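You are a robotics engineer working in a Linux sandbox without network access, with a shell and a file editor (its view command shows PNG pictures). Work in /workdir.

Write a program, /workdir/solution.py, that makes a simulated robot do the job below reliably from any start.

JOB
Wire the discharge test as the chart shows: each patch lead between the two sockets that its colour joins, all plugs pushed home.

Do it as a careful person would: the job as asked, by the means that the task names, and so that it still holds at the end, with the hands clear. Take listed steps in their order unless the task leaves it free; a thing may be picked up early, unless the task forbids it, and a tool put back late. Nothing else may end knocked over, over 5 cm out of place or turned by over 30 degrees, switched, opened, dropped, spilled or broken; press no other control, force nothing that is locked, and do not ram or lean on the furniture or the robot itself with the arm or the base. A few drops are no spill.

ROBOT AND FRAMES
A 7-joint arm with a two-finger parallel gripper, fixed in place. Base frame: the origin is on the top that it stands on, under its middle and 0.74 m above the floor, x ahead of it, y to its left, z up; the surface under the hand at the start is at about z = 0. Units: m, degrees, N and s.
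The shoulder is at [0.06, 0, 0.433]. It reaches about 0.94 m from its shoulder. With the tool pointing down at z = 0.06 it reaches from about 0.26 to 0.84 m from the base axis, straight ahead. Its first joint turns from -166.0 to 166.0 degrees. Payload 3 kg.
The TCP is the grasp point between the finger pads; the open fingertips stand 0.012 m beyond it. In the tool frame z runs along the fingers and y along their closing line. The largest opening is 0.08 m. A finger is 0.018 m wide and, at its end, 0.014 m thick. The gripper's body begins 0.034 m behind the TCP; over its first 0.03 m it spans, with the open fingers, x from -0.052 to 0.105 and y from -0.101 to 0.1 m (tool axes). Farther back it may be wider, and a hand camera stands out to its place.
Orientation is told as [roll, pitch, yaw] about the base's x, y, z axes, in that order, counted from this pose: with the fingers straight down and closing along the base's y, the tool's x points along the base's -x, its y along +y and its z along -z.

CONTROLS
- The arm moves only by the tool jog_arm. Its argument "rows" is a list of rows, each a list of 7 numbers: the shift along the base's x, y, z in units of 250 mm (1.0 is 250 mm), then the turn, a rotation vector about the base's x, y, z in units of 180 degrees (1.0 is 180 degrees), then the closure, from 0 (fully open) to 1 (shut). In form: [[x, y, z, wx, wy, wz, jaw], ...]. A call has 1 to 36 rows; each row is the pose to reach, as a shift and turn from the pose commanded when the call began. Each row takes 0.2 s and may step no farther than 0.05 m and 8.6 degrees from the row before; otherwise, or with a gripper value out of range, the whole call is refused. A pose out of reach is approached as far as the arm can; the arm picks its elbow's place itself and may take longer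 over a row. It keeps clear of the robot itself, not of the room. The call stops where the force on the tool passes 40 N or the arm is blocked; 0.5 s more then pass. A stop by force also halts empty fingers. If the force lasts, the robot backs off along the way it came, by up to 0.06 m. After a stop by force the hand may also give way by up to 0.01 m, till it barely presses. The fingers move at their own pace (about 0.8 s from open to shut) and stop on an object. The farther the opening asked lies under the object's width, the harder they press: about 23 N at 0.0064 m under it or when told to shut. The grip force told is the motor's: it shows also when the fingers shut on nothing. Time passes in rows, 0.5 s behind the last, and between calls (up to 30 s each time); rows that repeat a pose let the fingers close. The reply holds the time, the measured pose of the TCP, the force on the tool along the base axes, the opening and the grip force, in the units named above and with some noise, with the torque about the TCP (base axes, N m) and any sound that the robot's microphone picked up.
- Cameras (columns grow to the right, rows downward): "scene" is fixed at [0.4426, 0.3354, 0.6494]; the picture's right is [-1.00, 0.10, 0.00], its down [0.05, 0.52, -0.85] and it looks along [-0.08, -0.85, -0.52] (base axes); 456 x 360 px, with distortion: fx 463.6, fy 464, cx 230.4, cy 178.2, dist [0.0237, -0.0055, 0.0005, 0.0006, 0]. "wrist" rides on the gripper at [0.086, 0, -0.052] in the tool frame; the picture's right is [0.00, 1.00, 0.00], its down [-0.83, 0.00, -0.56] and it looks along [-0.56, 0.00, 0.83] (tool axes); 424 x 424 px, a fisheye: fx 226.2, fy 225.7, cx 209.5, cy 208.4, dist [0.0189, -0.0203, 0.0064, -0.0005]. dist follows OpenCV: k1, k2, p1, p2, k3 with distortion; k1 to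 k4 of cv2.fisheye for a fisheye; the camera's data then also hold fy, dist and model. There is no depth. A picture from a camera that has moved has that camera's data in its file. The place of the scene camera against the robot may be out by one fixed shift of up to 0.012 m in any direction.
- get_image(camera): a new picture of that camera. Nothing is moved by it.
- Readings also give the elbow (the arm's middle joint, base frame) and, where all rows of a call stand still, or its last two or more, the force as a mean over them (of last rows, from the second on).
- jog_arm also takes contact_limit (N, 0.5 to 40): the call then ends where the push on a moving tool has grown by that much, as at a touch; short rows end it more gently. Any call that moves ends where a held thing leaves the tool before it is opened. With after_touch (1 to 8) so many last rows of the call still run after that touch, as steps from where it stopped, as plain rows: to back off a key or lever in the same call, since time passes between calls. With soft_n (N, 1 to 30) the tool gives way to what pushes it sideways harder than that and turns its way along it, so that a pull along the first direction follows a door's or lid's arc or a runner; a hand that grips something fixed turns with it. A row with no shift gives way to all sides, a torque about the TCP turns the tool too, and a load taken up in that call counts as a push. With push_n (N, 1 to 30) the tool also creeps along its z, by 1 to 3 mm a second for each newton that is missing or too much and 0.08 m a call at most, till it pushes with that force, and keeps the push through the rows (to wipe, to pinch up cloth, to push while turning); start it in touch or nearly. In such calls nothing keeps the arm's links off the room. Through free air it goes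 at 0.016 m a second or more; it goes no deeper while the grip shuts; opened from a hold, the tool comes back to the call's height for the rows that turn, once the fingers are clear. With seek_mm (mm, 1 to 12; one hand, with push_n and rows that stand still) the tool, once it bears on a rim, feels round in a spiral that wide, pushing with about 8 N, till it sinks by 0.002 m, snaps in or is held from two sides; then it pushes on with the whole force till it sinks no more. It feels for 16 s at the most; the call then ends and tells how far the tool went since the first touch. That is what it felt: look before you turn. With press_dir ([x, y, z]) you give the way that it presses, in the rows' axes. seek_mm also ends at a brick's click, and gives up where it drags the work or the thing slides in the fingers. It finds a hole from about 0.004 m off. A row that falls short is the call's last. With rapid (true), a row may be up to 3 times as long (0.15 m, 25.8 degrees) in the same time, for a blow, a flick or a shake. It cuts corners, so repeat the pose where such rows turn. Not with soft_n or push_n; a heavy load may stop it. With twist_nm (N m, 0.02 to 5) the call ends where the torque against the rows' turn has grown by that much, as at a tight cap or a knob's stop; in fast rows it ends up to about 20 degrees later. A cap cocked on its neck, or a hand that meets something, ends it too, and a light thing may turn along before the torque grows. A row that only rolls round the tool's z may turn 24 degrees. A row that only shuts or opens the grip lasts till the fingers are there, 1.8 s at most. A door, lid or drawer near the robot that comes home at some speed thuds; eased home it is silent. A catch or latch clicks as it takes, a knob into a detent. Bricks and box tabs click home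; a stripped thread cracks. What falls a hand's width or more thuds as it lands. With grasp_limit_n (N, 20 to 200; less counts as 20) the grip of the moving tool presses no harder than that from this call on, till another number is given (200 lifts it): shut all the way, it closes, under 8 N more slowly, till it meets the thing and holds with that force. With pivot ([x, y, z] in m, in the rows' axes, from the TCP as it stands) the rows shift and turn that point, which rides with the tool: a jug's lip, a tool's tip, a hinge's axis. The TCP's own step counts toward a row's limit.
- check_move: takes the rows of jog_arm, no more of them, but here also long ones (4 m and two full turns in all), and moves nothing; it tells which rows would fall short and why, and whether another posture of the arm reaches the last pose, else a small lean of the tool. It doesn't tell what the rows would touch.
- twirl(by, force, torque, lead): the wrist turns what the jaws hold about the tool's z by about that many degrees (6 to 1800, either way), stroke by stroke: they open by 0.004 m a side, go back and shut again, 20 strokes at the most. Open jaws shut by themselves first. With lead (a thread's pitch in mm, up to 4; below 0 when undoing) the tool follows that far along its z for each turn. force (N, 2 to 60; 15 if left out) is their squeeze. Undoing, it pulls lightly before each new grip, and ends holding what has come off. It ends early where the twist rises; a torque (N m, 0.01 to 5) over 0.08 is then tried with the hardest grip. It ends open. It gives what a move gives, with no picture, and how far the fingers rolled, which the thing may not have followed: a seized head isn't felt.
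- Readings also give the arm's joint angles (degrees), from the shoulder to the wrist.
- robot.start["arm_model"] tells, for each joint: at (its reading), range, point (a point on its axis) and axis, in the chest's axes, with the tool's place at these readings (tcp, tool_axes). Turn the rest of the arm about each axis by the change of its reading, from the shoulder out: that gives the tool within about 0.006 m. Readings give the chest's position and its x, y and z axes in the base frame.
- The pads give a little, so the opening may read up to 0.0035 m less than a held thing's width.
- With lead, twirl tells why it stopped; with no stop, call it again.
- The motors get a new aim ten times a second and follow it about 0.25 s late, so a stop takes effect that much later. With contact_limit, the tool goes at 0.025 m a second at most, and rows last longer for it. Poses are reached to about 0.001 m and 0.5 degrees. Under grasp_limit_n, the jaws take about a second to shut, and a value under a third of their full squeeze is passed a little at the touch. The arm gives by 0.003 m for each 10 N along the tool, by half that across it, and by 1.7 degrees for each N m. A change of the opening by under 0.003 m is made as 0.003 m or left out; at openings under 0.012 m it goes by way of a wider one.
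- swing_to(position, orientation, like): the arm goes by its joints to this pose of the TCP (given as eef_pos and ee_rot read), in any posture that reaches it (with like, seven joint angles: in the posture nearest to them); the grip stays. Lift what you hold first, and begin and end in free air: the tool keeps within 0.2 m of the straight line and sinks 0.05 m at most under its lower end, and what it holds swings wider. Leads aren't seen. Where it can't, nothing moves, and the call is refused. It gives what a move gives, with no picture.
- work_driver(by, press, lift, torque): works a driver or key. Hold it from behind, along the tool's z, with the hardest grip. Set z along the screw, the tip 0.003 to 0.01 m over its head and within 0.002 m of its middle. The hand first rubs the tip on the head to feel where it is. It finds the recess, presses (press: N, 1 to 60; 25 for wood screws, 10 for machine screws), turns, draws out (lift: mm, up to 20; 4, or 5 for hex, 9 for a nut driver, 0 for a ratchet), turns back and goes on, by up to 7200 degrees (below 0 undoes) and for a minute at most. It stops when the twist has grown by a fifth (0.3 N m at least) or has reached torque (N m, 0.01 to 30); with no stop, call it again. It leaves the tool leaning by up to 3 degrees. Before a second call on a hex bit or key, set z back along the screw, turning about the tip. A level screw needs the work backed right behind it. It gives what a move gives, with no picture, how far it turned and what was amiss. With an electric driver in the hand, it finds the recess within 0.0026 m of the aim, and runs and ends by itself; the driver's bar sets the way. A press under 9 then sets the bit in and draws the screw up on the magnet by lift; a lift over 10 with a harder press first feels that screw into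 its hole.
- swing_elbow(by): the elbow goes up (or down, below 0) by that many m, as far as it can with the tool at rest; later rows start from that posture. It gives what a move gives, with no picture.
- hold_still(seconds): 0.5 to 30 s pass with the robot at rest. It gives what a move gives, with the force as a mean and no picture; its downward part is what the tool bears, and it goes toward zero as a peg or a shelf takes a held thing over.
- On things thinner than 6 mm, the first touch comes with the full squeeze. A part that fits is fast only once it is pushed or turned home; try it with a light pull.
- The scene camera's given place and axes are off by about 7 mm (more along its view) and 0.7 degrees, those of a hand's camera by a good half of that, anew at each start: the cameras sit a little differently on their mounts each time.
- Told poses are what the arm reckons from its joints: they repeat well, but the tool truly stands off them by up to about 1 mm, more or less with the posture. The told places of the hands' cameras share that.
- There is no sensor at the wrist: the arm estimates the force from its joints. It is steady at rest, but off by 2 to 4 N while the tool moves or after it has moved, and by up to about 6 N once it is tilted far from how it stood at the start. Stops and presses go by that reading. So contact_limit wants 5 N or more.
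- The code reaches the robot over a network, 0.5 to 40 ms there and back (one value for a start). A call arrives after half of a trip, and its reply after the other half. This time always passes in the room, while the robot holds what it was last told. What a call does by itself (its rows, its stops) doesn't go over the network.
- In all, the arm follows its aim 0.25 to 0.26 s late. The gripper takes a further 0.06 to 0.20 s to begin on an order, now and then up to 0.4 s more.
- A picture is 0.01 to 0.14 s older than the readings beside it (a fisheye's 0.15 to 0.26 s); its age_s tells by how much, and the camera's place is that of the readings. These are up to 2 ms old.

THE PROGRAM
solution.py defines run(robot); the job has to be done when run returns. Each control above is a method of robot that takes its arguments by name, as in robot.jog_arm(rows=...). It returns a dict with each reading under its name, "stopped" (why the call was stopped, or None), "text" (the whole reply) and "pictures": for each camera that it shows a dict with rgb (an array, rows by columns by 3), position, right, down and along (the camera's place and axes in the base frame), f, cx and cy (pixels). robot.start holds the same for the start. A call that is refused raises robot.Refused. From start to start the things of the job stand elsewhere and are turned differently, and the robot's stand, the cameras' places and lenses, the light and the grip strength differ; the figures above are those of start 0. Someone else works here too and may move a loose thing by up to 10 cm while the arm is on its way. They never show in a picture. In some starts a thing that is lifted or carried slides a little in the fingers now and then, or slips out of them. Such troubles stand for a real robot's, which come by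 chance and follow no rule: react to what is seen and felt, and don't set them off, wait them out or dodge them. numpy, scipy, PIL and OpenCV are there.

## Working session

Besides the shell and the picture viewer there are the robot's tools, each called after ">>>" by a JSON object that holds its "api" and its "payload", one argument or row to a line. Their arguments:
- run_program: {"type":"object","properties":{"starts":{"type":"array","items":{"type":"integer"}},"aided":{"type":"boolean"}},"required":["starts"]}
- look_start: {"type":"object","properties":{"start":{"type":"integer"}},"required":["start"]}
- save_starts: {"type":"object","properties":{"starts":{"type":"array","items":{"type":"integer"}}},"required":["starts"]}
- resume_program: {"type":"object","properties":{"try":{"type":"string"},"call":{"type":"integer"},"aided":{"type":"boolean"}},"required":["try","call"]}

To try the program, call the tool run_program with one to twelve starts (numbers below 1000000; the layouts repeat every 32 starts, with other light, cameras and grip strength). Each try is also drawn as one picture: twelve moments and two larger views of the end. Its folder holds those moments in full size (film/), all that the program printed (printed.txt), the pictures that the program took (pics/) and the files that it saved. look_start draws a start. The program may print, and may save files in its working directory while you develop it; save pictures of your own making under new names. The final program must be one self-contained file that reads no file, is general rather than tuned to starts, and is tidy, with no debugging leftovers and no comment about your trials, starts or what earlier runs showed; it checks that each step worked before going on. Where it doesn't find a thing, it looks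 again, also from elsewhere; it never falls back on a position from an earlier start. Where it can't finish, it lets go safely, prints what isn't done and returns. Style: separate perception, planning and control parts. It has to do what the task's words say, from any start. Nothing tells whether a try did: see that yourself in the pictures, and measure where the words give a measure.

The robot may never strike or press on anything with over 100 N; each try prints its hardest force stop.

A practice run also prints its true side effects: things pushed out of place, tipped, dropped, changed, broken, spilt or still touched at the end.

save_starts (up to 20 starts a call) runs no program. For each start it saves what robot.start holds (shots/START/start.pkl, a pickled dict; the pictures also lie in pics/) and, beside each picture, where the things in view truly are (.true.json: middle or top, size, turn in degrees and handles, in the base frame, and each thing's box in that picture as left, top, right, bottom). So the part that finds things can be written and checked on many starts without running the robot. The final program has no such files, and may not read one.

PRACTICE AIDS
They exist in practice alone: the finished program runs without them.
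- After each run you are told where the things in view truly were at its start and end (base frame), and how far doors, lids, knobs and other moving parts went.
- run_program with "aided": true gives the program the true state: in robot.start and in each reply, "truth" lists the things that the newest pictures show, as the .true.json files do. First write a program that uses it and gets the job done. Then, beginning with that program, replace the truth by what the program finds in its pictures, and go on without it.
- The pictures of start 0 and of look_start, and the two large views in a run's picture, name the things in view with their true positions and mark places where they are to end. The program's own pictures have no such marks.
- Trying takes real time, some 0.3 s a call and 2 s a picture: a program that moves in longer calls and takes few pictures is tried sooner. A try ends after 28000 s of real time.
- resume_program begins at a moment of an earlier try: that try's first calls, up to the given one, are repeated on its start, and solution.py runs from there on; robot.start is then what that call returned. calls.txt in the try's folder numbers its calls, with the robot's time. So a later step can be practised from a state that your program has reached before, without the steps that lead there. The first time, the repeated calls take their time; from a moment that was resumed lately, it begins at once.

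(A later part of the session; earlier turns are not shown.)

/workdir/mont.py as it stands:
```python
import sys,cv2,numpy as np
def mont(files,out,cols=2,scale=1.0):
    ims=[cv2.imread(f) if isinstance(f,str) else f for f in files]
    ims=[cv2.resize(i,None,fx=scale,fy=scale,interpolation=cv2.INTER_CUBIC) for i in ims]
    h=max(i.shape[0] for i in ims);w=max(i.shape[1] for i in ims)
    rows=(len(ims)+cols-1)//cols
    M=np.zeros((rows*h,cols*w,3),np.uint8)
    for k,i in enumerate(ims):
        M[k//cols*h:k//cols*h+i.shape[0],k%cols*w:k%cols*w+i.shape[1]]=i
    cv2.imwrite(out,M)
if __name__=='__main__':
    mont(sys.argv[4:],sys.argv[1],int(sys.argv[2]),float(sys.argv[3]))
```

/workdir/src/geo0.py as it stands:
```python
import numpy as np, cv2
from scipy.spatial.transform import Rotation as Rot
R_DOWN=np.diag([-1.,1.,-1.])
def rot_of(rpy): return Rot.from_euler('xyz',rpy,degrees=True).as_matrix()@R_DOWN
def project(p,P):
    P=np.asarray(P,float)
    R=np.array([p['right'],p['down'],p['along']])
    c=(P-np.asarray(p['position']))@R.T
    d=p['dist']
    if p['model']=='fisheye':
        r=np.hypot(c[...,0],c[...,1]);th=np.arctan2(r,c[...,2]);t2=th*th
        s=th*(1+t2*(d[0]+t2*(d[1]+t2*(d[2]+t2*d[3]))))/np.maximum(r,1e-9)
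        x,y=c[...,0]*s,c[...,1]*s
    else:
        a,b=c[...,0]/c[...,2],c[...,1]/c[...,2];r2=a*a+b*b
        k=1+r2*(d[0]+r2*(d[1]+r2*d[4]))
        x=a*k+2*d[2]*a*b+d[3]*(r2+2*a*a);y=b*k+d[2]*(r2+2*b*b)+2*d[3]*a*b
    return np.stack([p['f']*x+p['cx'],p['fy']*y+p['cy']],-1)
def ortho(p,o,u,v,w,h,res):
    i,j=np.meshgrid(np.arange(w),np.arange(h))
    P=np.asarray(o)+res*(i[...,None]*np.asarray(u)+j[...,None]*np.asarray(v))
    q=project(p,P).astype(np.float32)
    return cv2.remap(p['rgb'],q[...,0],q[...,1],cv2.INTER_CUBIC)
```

View /workdir/v/a.png

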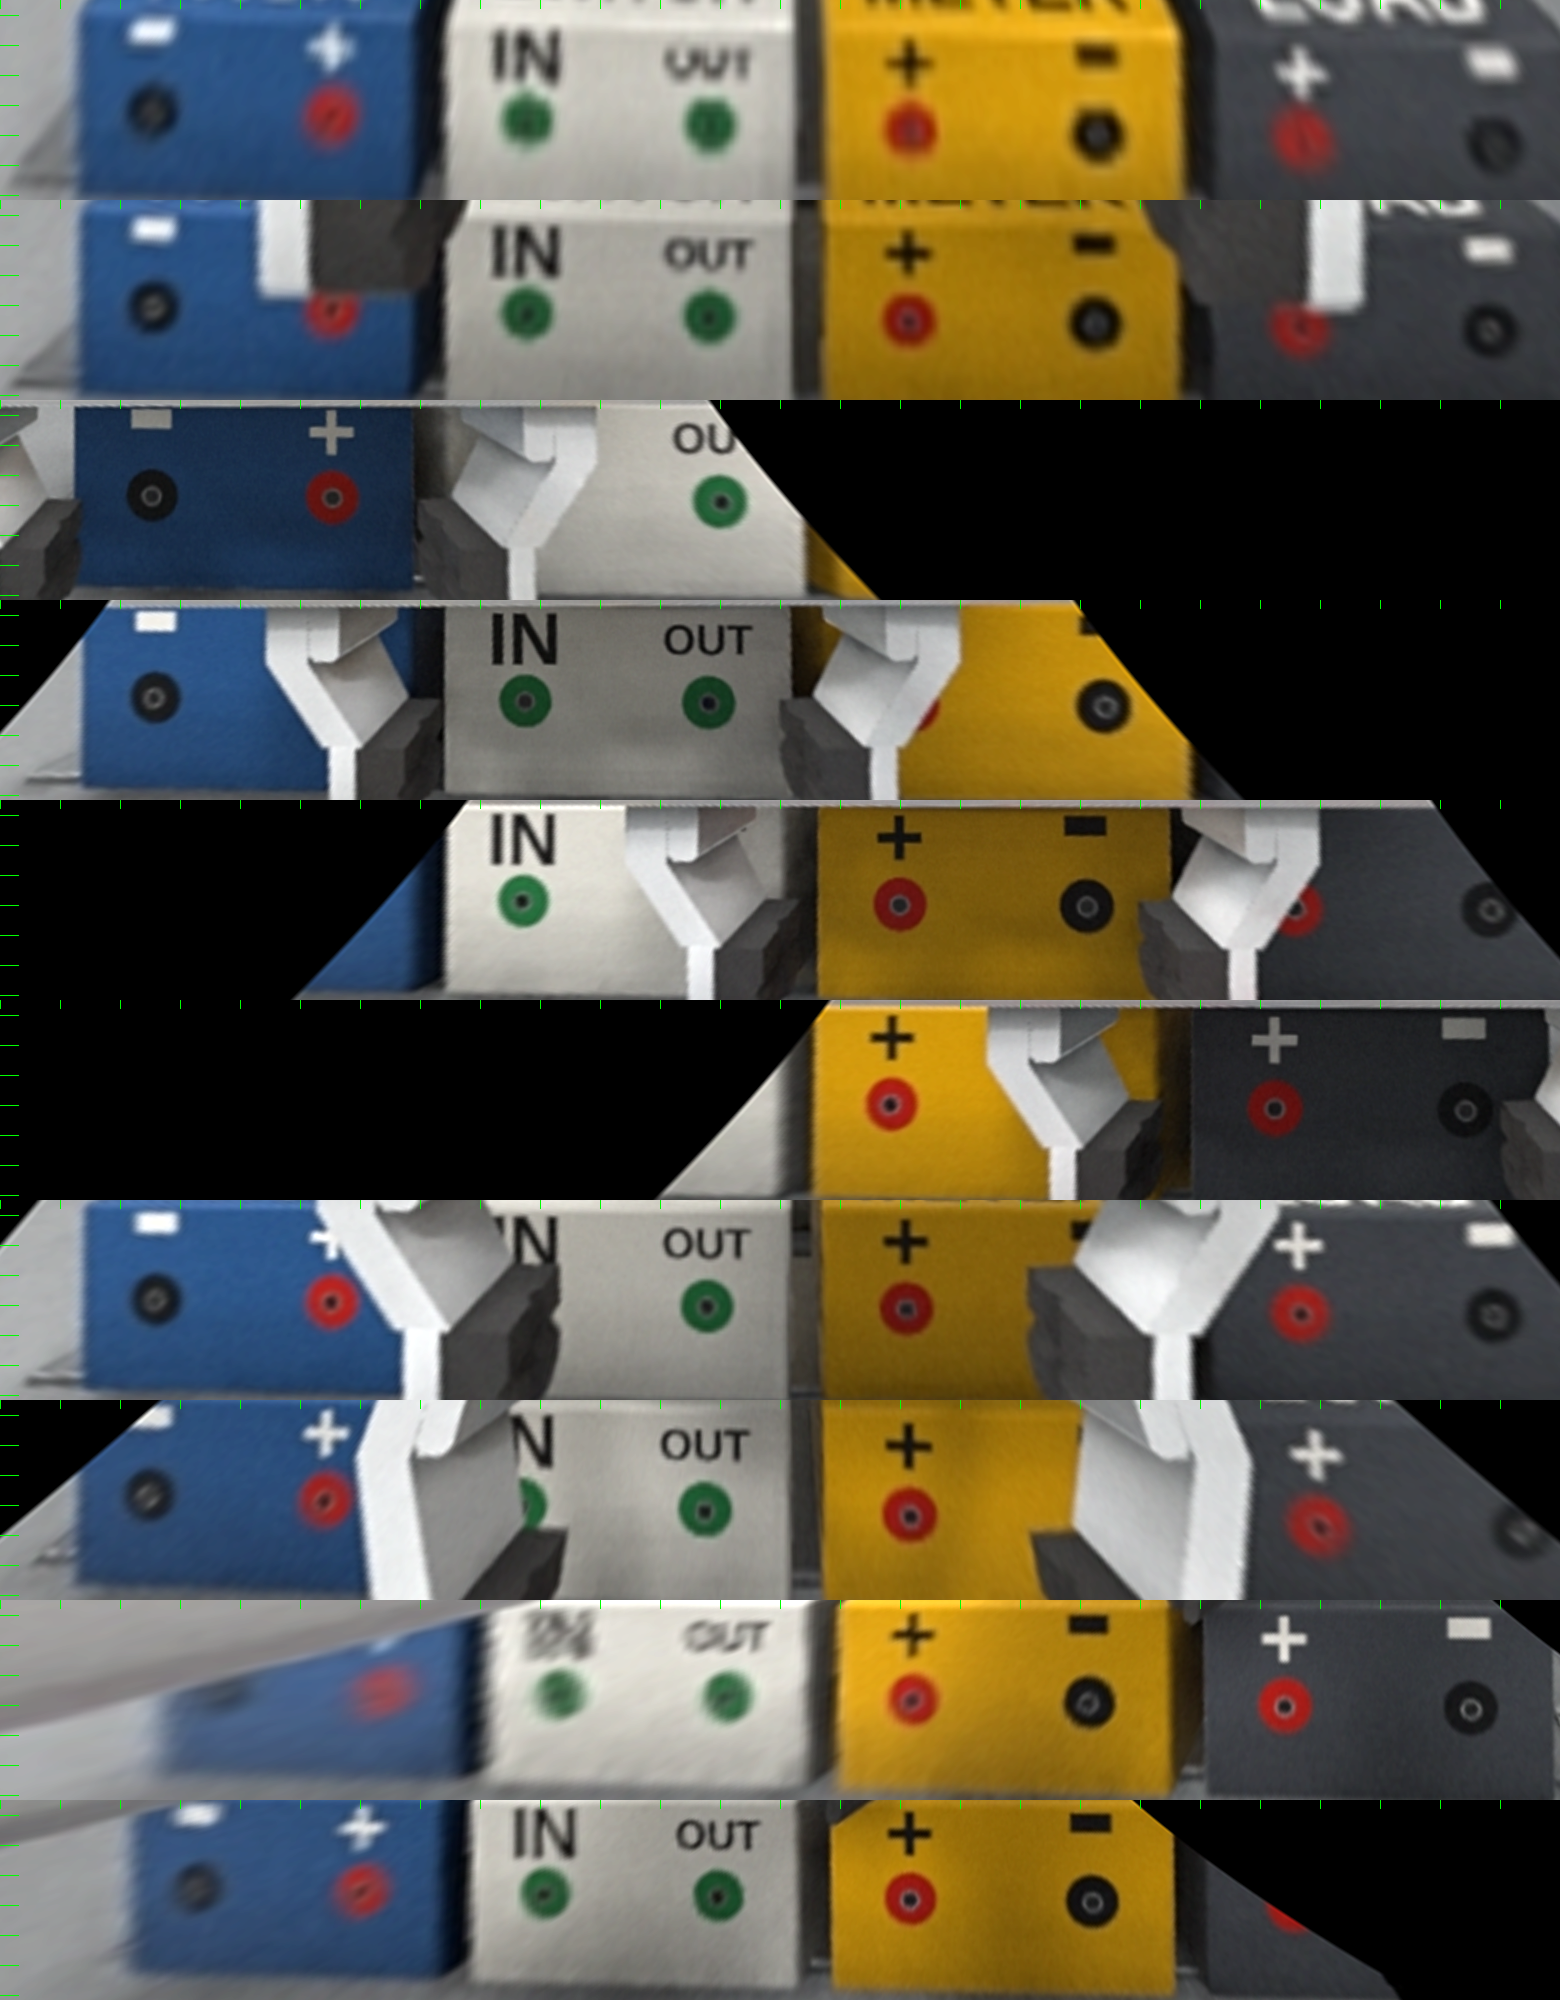

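```bash
cd /workdir; cat > t_ba.py <<'E'
import sys;sys.path.insert(0,'src')
from geo0 import *
import pickle
from scipy.optimize import least_squares
from scipy.ndimage import map_coordinates
log=pickle.load(open('runs/003_start10/log.pkl','rb'))
W=[l['pictures']['wrist'] for l in log if 'wrist' in l['pictures']]
z=np.array([0,0,1.])
def corr(p,d,f=1):
    q=dict(p);R=np.array([p['right'],p['down'],p['along']])
    q['position']=p['position']+d[:3]@R
    R2=Rot.from_rotvec(d[3:6]).as_matrix().T@R
    q['right'],q['down'],q['along']=R2;q['f']=p['f']*f;q['fy']=p['fy']*f
    return q
def socks(x):
    a=x[2];n=np.array([np.cos(a),np.sin(a),0]);u=np.array([-n[1],n[0],0]);o=np.array([x[0],x[1],x[3]])
    U=np.array([(1.5-k//2)*x[4]+(.5-k%2)*x[5] for k in range(8)])
    return o+U[:,None]*u,n,u
def detect(p,c,u,search):
    res=1/3000;h=int((search+.014)/res)
    im=ortho(p,c+h*res*u+h*res*z,-u,-z,2*h+1,2*h+1,res).astype(np.float32)
    if (im.max(2)==0).mean()>.05: return
    im=np.log(im+12)
    y,x=np.mgrid[-38:39,-38:39];r=np.hypot(x,y)*res*1000
    A=((r>4)&(r<7.5)).astype(np.float32);B=((r>9.5)&(r<12)).astype(np.float32);A/=A.sum();B/=B.sum()
    f=lambda I,K:cv2.filter2D(I,-1,K)
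    ma,mb=f(im,A),f(im,B);va=(f(im*im,A)-ma**2).sum(2);vb=(f(im*im,B)-mb**2).sum(2)
    s=((ma-mb)**2).sum(2)/(va+vb+.003)
    s[:38]=s[-38:]=0;s[:,:38]=s[:,-38:]=0
    j,i=np.unravel_index(s.argmax(),s.shape)
    if s[j,i]<8:return
    d=(ma-mb)[j,i];g=cv2.GaussianBlur(np.exp(im)@(d/np.exp(mb[j,i])),(0,0),1.5)
    an=np.linspace(0,2*np.pi,48,endpoint=False);rr=np.arange(17,35,.25)
    for _ in range(2):
        v=map_coordinates(g,[j+np.sin(an)[:,None]*rr,i+np.cos(an)[:,None]*rr],order=1)
        gr=np.maximum(-np.gradient(v,axis=1),0)**3;e=(gr*rr).sum(1)/(gr.sum(1)+1e-12)
        M=np.c_[np.ones(48),np.cos(an),np.sin(an)];co=np.linalg.lstsq(M,e,rcond=None)[0];i+=co[1];j+=co[2]
    return project(p,c-(i-h)*res*u-(j-h)*res*z),s.max(),co[0]*res,np.std(e-M@co)*res
x=np.r_[.465,.32,np.radians(-44),.03,.124,.06,np.zeros(6),1]
for it,search in enumerate((.012,.006,.004)):
    S,n,u=socks(x);obs=[]
    for k,p in enumerate(W):
        q=corr(p,x[6:12],x[12])
        for s in range(8):
            if np.linalg.norm(S[s]-q['position'])>.33:continue
            r=detect(q,S[s],u,search)
            if r and r[3]<.0004: obs.append((k,s)+r)
    def fun(x,free):
        S,n,u=socks(x);Q=[corr(p,x[6:12],x[12]) for p in W]
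        return np.r_[np.concatenate([project(Q[o[0]],S[o[1]])-o[2] for o in obs]),(x[12]-1)*(1 if free else 1e4)]
    for free in (1,0):
        r=least_squares(fun,x,loss='soft_l1',f_scale=.5,args=(free,),x_scale=.01);x=r.x
        print(len(obs),np.round(x,5),np.std(r.fun))
        print('   sd',np.round(np.sqrt(np.diag(np.linalg.inv(r.jac.T@r.jac)))*np.std(r.fun),5))
e=r.fun[:-1].reshape(-1,2)
for k in range(len(W)): print(k,[(o[1],*np.round(ee,1).tolist()) for o,ee in zip(obs,e) if o[0]==k])
print(np.median([o[4] for o in obs]))
pickle.dump(x,open('v/x10.pkl','wb'))
E
python3 t_ba.py
```

```text
44 [ 4.62120e-01  3.15480e-01 -7.86430e-01  3.64100e-02  1.25110e-01
  6.00100e-02  1.84000e-03  4.14000e-03 -3.00000e-05 -1.29100e-02
  5.55000e-03 -2.77000e-03  1.00051e+00] 0.2189674433604444
   sd [1.10e-04 1.30e-04 4.20e-04 3.00e-04 3.00e-05 7.00e-05 1.70e-04 3.00e-04
 4.30e-04 1.11e-03 7.80e-04 4.70e-04 1.72e-03]
44 [ 4.6213e-01  3.1549e-01 -7.8642e-01  3.6420e-02  1.2511e-01  6.0010e-02
  1.8700e-03  4.1800e-03  6.0000e-05 -1.2760e-02  5.4200e-03 -2.7900e-03
  1.0000e+00] 0.2189031879910571
   sd [1.0e-04 1.3e-04 4.2e-04 3.0e-04 3.0e-05 7.0e-05 1.4e-04 2.8e-04 2.8e-04
 9.9e-04 6.4e-04 4.7e-04 2.0e-05]
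55 [ 4.6225e-01  3.1559e-01 -7.8630e-01  3.6450e-02  1.2511e-01  6.0010e-02
  2.0000e-03  4.2200e-03  1.4000e-04 -1.3050e-02  5.1700e-03 -3.3400e-03
  9.9973e-01] 0.21829310696977114
   sd [9.0e-05 1.1e-04 4.0e-04 2.5e-04 4.0e-05 7.0e-05 1.3e-04 2.2e-04 3.3e-04
 8.0e-04 4.7e-04 3.8e-04 1.1e-03]
55 [ 4.6225e-01  3.1558e-01 -7.8631e-01  3.6460e-02  1.2511e-01  6.0010e-02
  2.0000e-03  4.2100e-03  8.0000e-05 -1.3150e-02  5.1800e-03 -3.3300e-03
  1.0000e+00] 0.21836046492158206
   sd [9.0e-05 1.0e-04 4.0e-04 2.5e-04 4.0e-05 7.0e-05 1.3e-04 2.1e-04 2.3e-04
 7.0e-04 4.7e-04 3.7e-04 2.0e-05]
56 [ 4.62230e-01  3.15570e-01 -7.86410e-01  3.64900e-02  1.25110e-01
  6.00100e-02  1.97000e-03  4.19000e-03  6.00000e-05 -1.32800e-02
  5.25000e-03 -3.19000e-03  1.00004e+00] 0.21908077682003685
   sd [9.00e-05 1.00e-04 3.90e-04 2.50e-04 4.00e-05 7.00e-05 1.30e-04 2.20e-04
 3.30e-04 8.00e-04 4.60e-04 3.60e-04 1.09e-03]
56 [ 4.6223e-01  3.1557e-01 -7.8641e-01  3.6490e-02  1.2511e-01  6.0010e-02
  1.9700e-03  4.1900e-03  7.0000e-05 -1.3270e-02  5.2500e-03 -3.1900e-03
  1.0000e+00] 0.21908352996455968
   sd [9.0e-05 1.0e-04 3.9e-04 2.5e-04 4.0e-05 7.0e-05 1.3e-04 2.1e-04 2.3e-04
 7.0e-04 4.6e-04 3.6e-04 2.0e-05]
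0 []
1 [(3, 0.3, 0.3), (4, 0.2, 0.2)]
2 [(0, -0.0, -0.6), (1, 0.2, -0.5), (3, 0.1, -0.3)]
3 [(0, -0.2, 0.4), (2, -0.3, 0.2), (3, -0.3, 0.0)]
4 [(2, -0.1, 0.2), (4, -0.1, -0.0), (5, -0.2, -0.1)]
5 [(4, 0.1, -0.1), (6, 0.1, -0.2)]
6 [(4, -0.0, 0.1), (5, 0.0, -0.1)]
7 [(2, 0.2, 0.1), (3, 0.3, 0.0), (5, 0.5, 0.1), (6, 0.2, 0.1)]
8 [(0, -0.1, 0.1), (1, -0.0, 0.1), (3, 0.2, 0.1), (4, 0.0, 0.0), (6, -0.2, 0.0), (7, -0.2, -0.0)]
9 [(1, 0.5, -0.0), (2, 0.5, 0.0), (4, 0.1, 0.1), (5, -0.0, 0.1)]
10 [(2, -0.1, -0.0), (3, -0.2, -0.1), (5, -0.1, -0.2), (6, -0.2, -0.2)]
11 [(0, -0.5, 0.0), (1, -0.4, 0.0), (3, 0.2, -0.1), (4, 0.2, 0.0), (6, 0.1, 0.2)]
12 [(1, -0.3, -0.2), (2, 0.0, -0.1), (4, 0.1, 0.0)]
13 [(2, 0.2, 0.0), (3, 0.3, 0.1), (4, 0.2, 0.1), (5, 0.2, 0.2), (6, -0.1, 0.1), (7, -0.4, -0.1)]
14 [(0, -0.3, -0.1), (2, -0.2, 0.0), (3, -0.2, 0.2), (4, -0.5, 0.1), (5, -0.8, -0.1)]
15 [(0, 0.2, -0.2), (1, 0.3, 0.1), (2, 0.1, -0.1), (3, -0.1, -0.2)]
16 []
0.008509606159382403
```

```bash
cd /workdir; cat > t_plug.py <<'E'
exec(open('t_ba.py').read().split("x=np.r_[.465")[0])
x=pickle.load(open('v/x10.pkl','rb'))
ims=[]
T=[([0.373, 0.3, 0.007],-135,(4,7,8,13)),([0.475,0.391,0.007],-140,(3,8,9,14)),([0.541,0.494,0.007],-133,(2,9,12,15))]
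for c,yaw,ks in T:
  a=np.radians(yaw+90);d=np.array([np.cos(a),np.sin(a),0]);l=np.array([-d[1],d[0],0])
  for k in ks:
   for zz in (.013,.0065):
    q=corr(W[k],x[6:12])
    im=ortho(q,np.array([c[0],c[1],zz])-.05*d+.02*l,d,-l,900,400,1e-4)[...,::-1].copy()
    im=np.clip(im*1.5,0,255).astype(np.uint8)
    for xx in range(0,900,50): cv2.line(im,(xx,0),(xx,30 if xx%100==0 else 15),(0,255,0),2)
    cv2.line(im,(500,0),(500,400),(0,255,0),1);cv2.line(im,(0,200),(900,200),(0,255,0),1)
    ims.append(im)
from mont import mont
mont(ims,'v/a.png',4,.5)
E
python3 t_plug.py
```

```text
(no output)
```

View /workdir/v/a.png

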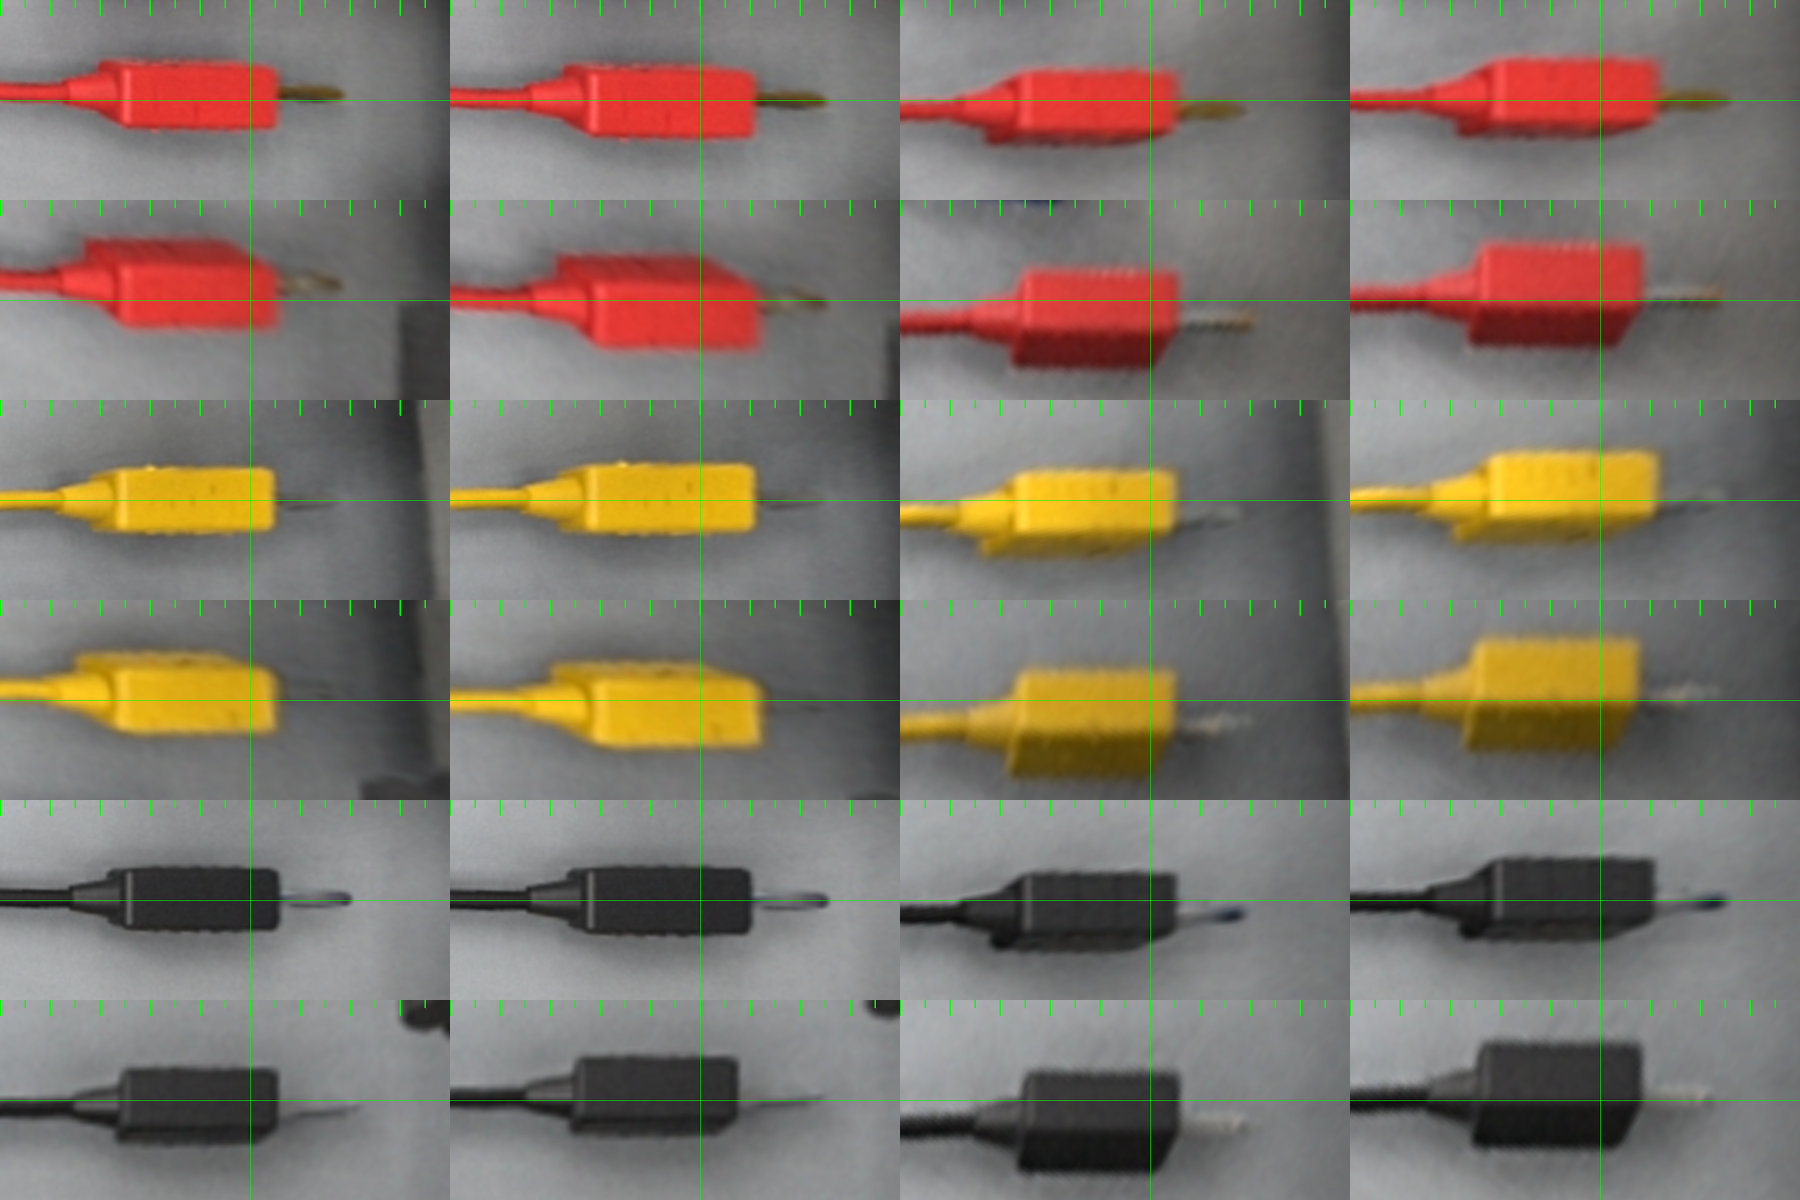

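```bash
cd /workdir; cat > src/exp_base.py <<'E'
import pickle,time
Z=np.array([0,0,1.])
class Arm:
    def __init__(s,robot):
        s.robot=robot;s.r=robot.start;s.p=np.array(s.r['eef_pos']);s.R=rot_of(s.r['ee_rot']);s.jaw=0;s.log=[]
    def show(s,tag=''):
        r=s.r;print(tag,'t',r['t'],'err',np.round((np.array(r['eef_pos'])-s.p)*1000,1),r['ee_rot'],'F',r.get('mean force',r['force']),'w',r['grip_width'],r['grip_force'],'q7',r['joint angles'][6],[l for l in r['text'].split('\n') if l.split(':')[0] not in ('t','eef_pos','ee_rot','force','mean force','moment','grip_width','grip_force','joint angles','elbow','chest position','chest axes',"joints allow a turn about the tool's z of")])
    def move(s,p=None,R=None,jaw=None,step=.04,tag='',hold=2,**k):
        p=s.p if p is None else np.array(p);R=s.R if R is None else R
        if jaw is not None:s.jaw=jaw
        w=Rot.from_matrix(R@s.R.T).as_rotvec();d=p-s.p
        n=int(max(np.linalg.norm(d)/step,np.degrees(np.linalg.norm(w))/7))+1
        rows=[list(d*i/n/.25)+list(w*i/n/np.pi)+[s.jaw] for i in range(1,n+1)]
        rows+=[rows[-1]]*hold
        s.r=r=s.robot.jog_arm(rows=rows,**k)
        s.p,s.R=p,R
        s.show(tag)
        if r['stopped'] or 'push_n' in k: s.p=np.array(r['eef_pos']);s.R=rot_of(r['ee_rot'])
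    def settle(s,p,tag='settle'):
        for i in range(2): s.move(s.p+p-np.array(s.r['eef_pos']),tag=tag)
    def pic(s,c='wrist'):
        r=s.robot.get_image(camera=c);s.log.append((s.r,r));pickle.dump(s.log,open('log.pkl','wb'));return r
    def plugs(s,col):
        t=s.pic('scene')['truth'];t=[x for x in t if x['name']==col+' banana plug']
        print(col,[(x['centre'],x['yaw'],x['tilt']) for x in t]);return t
def hd(deg):return np.array([np.cos(np.radians(deg)),np.sin(np.radians(deg)),0])
YAW=np.degrees(-.78641);N=hd(YAW);U=hd(YAW+90);O=np.array([.46223,.31557,.0362])
S=[O+U*((1.5-k//2)*.125+(.5-k%2)*.06) for k in range(8)]
E
cat src/geo0.py src/exp_base.py > solution.py; cat >> solution.py <<'E'
def run(robot):
    a=Arm(robot)
    t=a.plugs('blue')[0]
    yaw=t['yaw']+90;d=hd(yaw);g=np.array(t['centre'])-.012*d;g[2]=.014
    a.move(g+.08*Z,rot_of([0,0,yaw]),.6);a.pic()
    a.move(g+.01*Z,step=.03);a.move(g,step=.004);a.settle(g);a.pic()
    a.move(jaw=1,hold=5,tag='grip');a.pic()
    a.move(g+.03*Z,step=.02);a.pic();a.plugs('blue')
    a.move(g+.06*Z,step=.02);a.pic();a.plugs('blue')
    home=S[5]-.0175*N+.0075*Z
    a.move(home-.04*N+.03*Z,rot_of([0,0,YAW]),step=.02);a.pic();a.plugs('blue')
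    a.move(home-.03*N,step=.02);a.settle(home-.03*N);a.pic();a.plugs('blue')
    for i in range(16):
        a.move(a.p+.002*N,step=.001,tag='in %d'%(2*i+2-30))
        if i in(3,6,12):a.pic()
    a.pic();a.plugs('blue')
    a.move(jaw=.65,hold=3);a.pic();a.plugs('blue')
    a.move(a.p+.06*Z);a.pic();a.plugs('blue')
    a.move(O-.12*N+.15*Z,jaw=0);a.pic();a.plugs('blue')
E
```

```text
(no output)
```

>>> {"api": "run_program", "payload": {
  "starts": [10],
  "aided": true
}}

```text
start 10: the program ran to its end; ended at 50 s after 54 calls; force stops 0; side effects: none; picture: runs/004_start10/film.png
truly, at the start (base frame, m): red patch lead middle [0.281, 0.347, 0.003]; red banana plug middle [0.373, 0.3, 0.007], turned -135.0 degrees; red banana plug middle [0.328, 0.255, 0.007], turned -135.0 degrees; yellow patch lead middle [0.436, 0.487, 0.003]; yellow banana plug middle [0.524, 0.433, 0.007], turned -140.0 degrees; yellow banana plug middle [0.475, 0.391, 0.007], turned -140.0 degrees; blue patch lead middle [0.351, 0.437, 0.003]; blue banana plug middle [0.436, 0.379, 0.007], turned -142.0 degrees; blue banana plug middle [0.385, 0.339, 0.007], turned -142.0 degrees; black patch lead middle [0.254, 0.414, 0.002]; black banana plug middle [0.193, 0.121, 0.007], turned -133.0 degrees; black banana plug middle [0.541, 0.494, 0.007], turned -133.0 degrees; wiring chart middle [0.61, 0.148, 0.133], turned -131.0 degrees
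truly, at the end (base frame, m): red patch lead middle [0.282, 0.347, 0.003]; red banana plug middle [0.374, 0.3, 0.007], turned -136.0 degrees; red banana plug middle [0.328, 0.255, 0.007], turned -135.0 degrees; yellow patch lead middle [0.436, 0.487, 0.003]; yellow banana plug middle [0.524, 0.433, 0.007], turned -140.0 degrees; yellow banana plug middle [0.475, 0.391, 0.007], turned -140.0 degrees; blue patch lead middle [0.306, 0.309, 0.018]; blue banana plug middle [0.39, 0.257, 0.036], turned -135.0 degrees; blue banana plug middle [0.382, 0.338, 0.007], turned -55.0 degrees; black patch lead middle [0.254, 0.414, 0.002]; black banana plug middle [0.193, 0.121, 0.007], turned -133.0 degrees; black banana plug middle [0.541, 0.494, 0.007], turned -133.0 degrees; wiring chart middle [0.61, 0.148, 0.133], turned -131.0 degrees
q7 83.2 []
settle t 18.0 err [ 0.4  0.9 -0.2] [-0.1, 0.2, -44.9] F [0.43, 0.45, -0.06] w 0.0124 30.6 q7 83.2 []
settle t 19.1 err [ 0.6  0.1 -0.1] [-0.1, 0.2, -44.9] F [0.32, 1.11, -0.54] w 0.0124 30.9 q7 83.1 []
blue [([0.372, 0.275, 0.037], -135.0, 90), ([0.381, 0.337, 0.007], -73.0, 85)]
in -28 t 20.8 err [-0.2 -0.   0.2] [-0.1, 0.2, -44.9] F [-0.1, 1.46, -2.42] w 0.0124 31.3 q7 82.9 []
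in -26 t 22.3 err [-0.3  0.4  0.1] [-0.1, 0.2, -44.9] F [-0.24, 1.73, -2.75] w 0.0124 30.8 q7 82.7 []
in -24 t 23.8 err [-0.7  0.9 -0.1] [-0.1, 0.2, -44.9] F [-0.17, 1.7, -3.37] w 0.0124 30.5 q7 82.6 []
in -22 t 25.4 err [-0.1  0.3 -0.1] [-0.1, 0.2, -44.9] F [0.28, 1.1, -3.03] w 0.0124 31.0 q7 82.3 []
in -20 t 26.9 err [-0.5  0.5 -0.1] [-0.1, 0.2, -44.9] F [0.31, 1.33, -2.14] w 0.0124 31.2 q7 82.1 []
in -18 t 28.5 err [-0.1  0.7  0.7] [-0.1, 0.2, -44.9] F [-0.84, 0.07, -2.83] w 0.0124 30.6 q7 81.9 []
in -16 t 30.0 err [-0.8  1.2 -0.3] [-0.1, 0.3, -44.8] F [-1.89, 4.06, -3.41] w 0.0124 30.7 q7 81.6 []
in -14 t 31.6 err [-0.3  1.1 -0.4] [-0.1, 0.4, -44.8] F [-1.03, 4.46, -4.96] w 0.0124 31.3 q7 81.3 []
in -12 t 33.2 err [-0.7  1.6 -0.2] [0.0, 0.5, -44.7] F [-2.28, 7.0, -5.03] w 0.0124 31.4 q7 81.0 []
in -10 t 34.7 err [-1.6  2.  -0.5] [-0.1, 0.5, -44.8] F [-4.18, 6.14, -4.6] w 0.0124 31.1 q7 81.0 []
in -8 t 36.2 err [-0.4  1.3 -0.5] [-0.1, 0.4, -44.8] F [-2.33, 3.85, -3.86] w 0.0124 31.5 q7 80.7 []
in -6 t 37.8 err [-0.7  1.5 -0.5] [-0.1, 0.4, -44.8] F [-2.74, 4.92, -4.14] w 0.0124 31.2 q7 80.5 []
in -4 t 39.3 err [-1.7  2.5 -0.5] [-0.1, 0.5, -44.7] F [-4.52, 6.39, -4.77] w 0.0124 30.8 q7 80.3 []
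in -2 t 40.9 err [-2.5  3.2 -0.3] [-0.1, 0.5, -44.6] F [-6.71, 8.3, -4.2] w 0.0124 30.9 q7 80.1 []
in 0 t 42.4 err [-3.6  4.1 -0.6] [-0.1, 0.6, -44.5] F [-9.43, 10.51, -4.7] w 0.0124 30.4 q7 80.0 []
in 2 t 44.0 err [-4.7  5.1 -0.6] [-0.2, 0.6, -44.5] F [-12.46, 13.27, -4.27] w 0.0124 31.0 q7 79.9 []
blue [([0.39, 0.257, 0.036], -134.0, 89), ([0.382, 0.338, 0.007], -55.0, 89)]
 t 46.5 err [-4.7  5.2 -0.6] [-0.2, 0.6, -44.5] F [-1.23, 0.6, -1.82] w 0.0282 0.1 q7 79.9 []
blue [([0.39, 0.257, 0.036], -135.0, 90), ([0.382, 0.338, 0.007], -55.0, 89)]
 t 47.9 err [-0.2  0.7  0.1] [0.2, 0.2, -45.0] F [-0.49, -0.27, -1.73] w 0.0282 0.0 q7 79.7 []
blue [([0.39, 0.257, 0.036], -135.0, 90), ([0.382, 0.338, 0.007], -55.0, 89)]
 t 50.0 err [-0.3  0.5 -0.3] [-0.1, 0.0, -45.0] F [0.24, 0.8, -1.28] w 0.08 0.1 q7 94.8 []
blue [([0.39, 0.257, 0.036], -135.0, 90), ([0.382, 0.338, 0.007], -55.0, 89)]
```

```bash
cd /workdir; head -22 runs/004_start10/printed.txt;  python3 mont.py v/a.png 4 1.1 $(ls runs/004_start10/pics/*_wrist.png | tail -n +2) ; python3 mont.py v/b.png 3 1.3 $(ls runs/004_start10/pics/*_scene.png | tail -n +3|head -6) 
```

```text
blue [([0.436, 0.379, 0.007], -142.0, 90), ([0.385, 0.339, 0.007], -142.0, 90)]
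 t 2.6 err [-0.3 -0.2  0.3] [0.0, -0.1, -51.9] F [1.12, 0.56, -2.08] w 0.0316 0.0 q7 94.1 []
 t 4.2 err [-0.4  0.   0.3] [0.0, -0.1, -51.9] F [-0.78, 0.99, -0.9] w 0.0316 0.0 q7 93.2 []
 t 5.7 err [-0.1  0.   0.4] [0.0, -0.1, -51.9] F [0.5, 1.37, 0.05] w 0.0316 0.2 q7 93.1 []
settle t 6.8 err [-0.1  0.1  0.9] [0.0, -0.1, -51.9] F [0.46, 1.39, 0.27] w 0.0316 0.0 q7 93.1 []
settle t 8.0 err [-0.3  0.2  0.2] [0.0, -0.1, -51.9] F [-0.09, 1.95, 0.36] w 0.0316 0.0 q7 93.1 []
grip t 10.2 err [-0.3  0.2  0.1] [0.0, -0.1, -51.9] F [0.36, 1.73, 0.56] w 0.0124 31.1 q7 93.1 []
 t 11.6 err [-0.1  0.   0.5] [0.0, -0.2, -51.9] F [-1.22, -0.32, -1.31] w 0.0124 31.5 q7 93.1 []
blue [([0.436, 0.379, 0.038], -142.0, 90), ([0.385, 0.339, 0.007], -142.0, 90)]
 t 13.0 err [-0.4  0.2 -0.1] [0.0, -0.2, -51.9] F [-0.31, 0.23, -2.19] w 0.0124 30.9 q7 93.3 []
blue [([0.436, 0.379, 0.067], -142.0, 90), ([0.383, 0.338, 0.008], -143.0, 90)]
 t 15.4 err [-0.1  0.5 -0.1] [-0.1, 0.2, -44.9] F [-1.95, 1.74, -0.74] w 0.0124 30.9 q7 84.6 []
blue [([0.365, 0.283, 0.067], -135.0, 90), ([0.382, 0.332, 0.009], -89.0, 89)]
 t 16.9 err [ 0.2  0.4 -0.1] [-0.1, 0.2, -44.9] F [0.55, 0.62, -0.4] w 0.0124 30.7 q7 83.2 []
settle t 18.0 err [ 0.4  0.9 -0.2] [-0.1, 0.2, -44.9] F [0.43, 0.45, -0.06] w 0.0124 30.6 q7 83.2 []
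settle t 19.1 err [ 0.6  0.1 -0.1] [-0.1, 0.2, -44.9] F [0.32, 1.11, -0.54] w 0.0124 30.9 q7 83.1 []
blue [([0.372, 0.275, 0.037], -135.0, 90), ([0.381, 0.337, 0.007], -73.0, 85)]
in -28 t 20.8 err [-0.2 -0.   0.2] [-0.1, 0.2, -44.9] F [-0.1, 1.46, -2.42] w 0.0124 31.3 q7 82.9 []
in -26 t 22.3 err [-0.3  0.4  0.1] [-0.1, 0.2, -44.9] F [-0.24, 1.73, -2.75] w 0.0124 30.8 q7 82.7 []
in -24 t 23.8 err [-0.7  0.9 -0.1] [-0.1, 0.2, -44.9] F [-0.17, 1.7, -3.37] w 0.0124 30.5 q7 82.6 []
in -22 t 25.4 err [-0.1  0.3 -0.1] [-0.1, 0.2, -44.9] F [0.28, 1.1, -3.03] w 0.0124 31.0 q7 82.3 []
in -20 t 26.9 err [-0.5  0.5 -0.1] [-0.1, 0.2, -44.9] F [0.31, 1.33, -2.14] w 0.0124 31.2 q7 82.1 []
```

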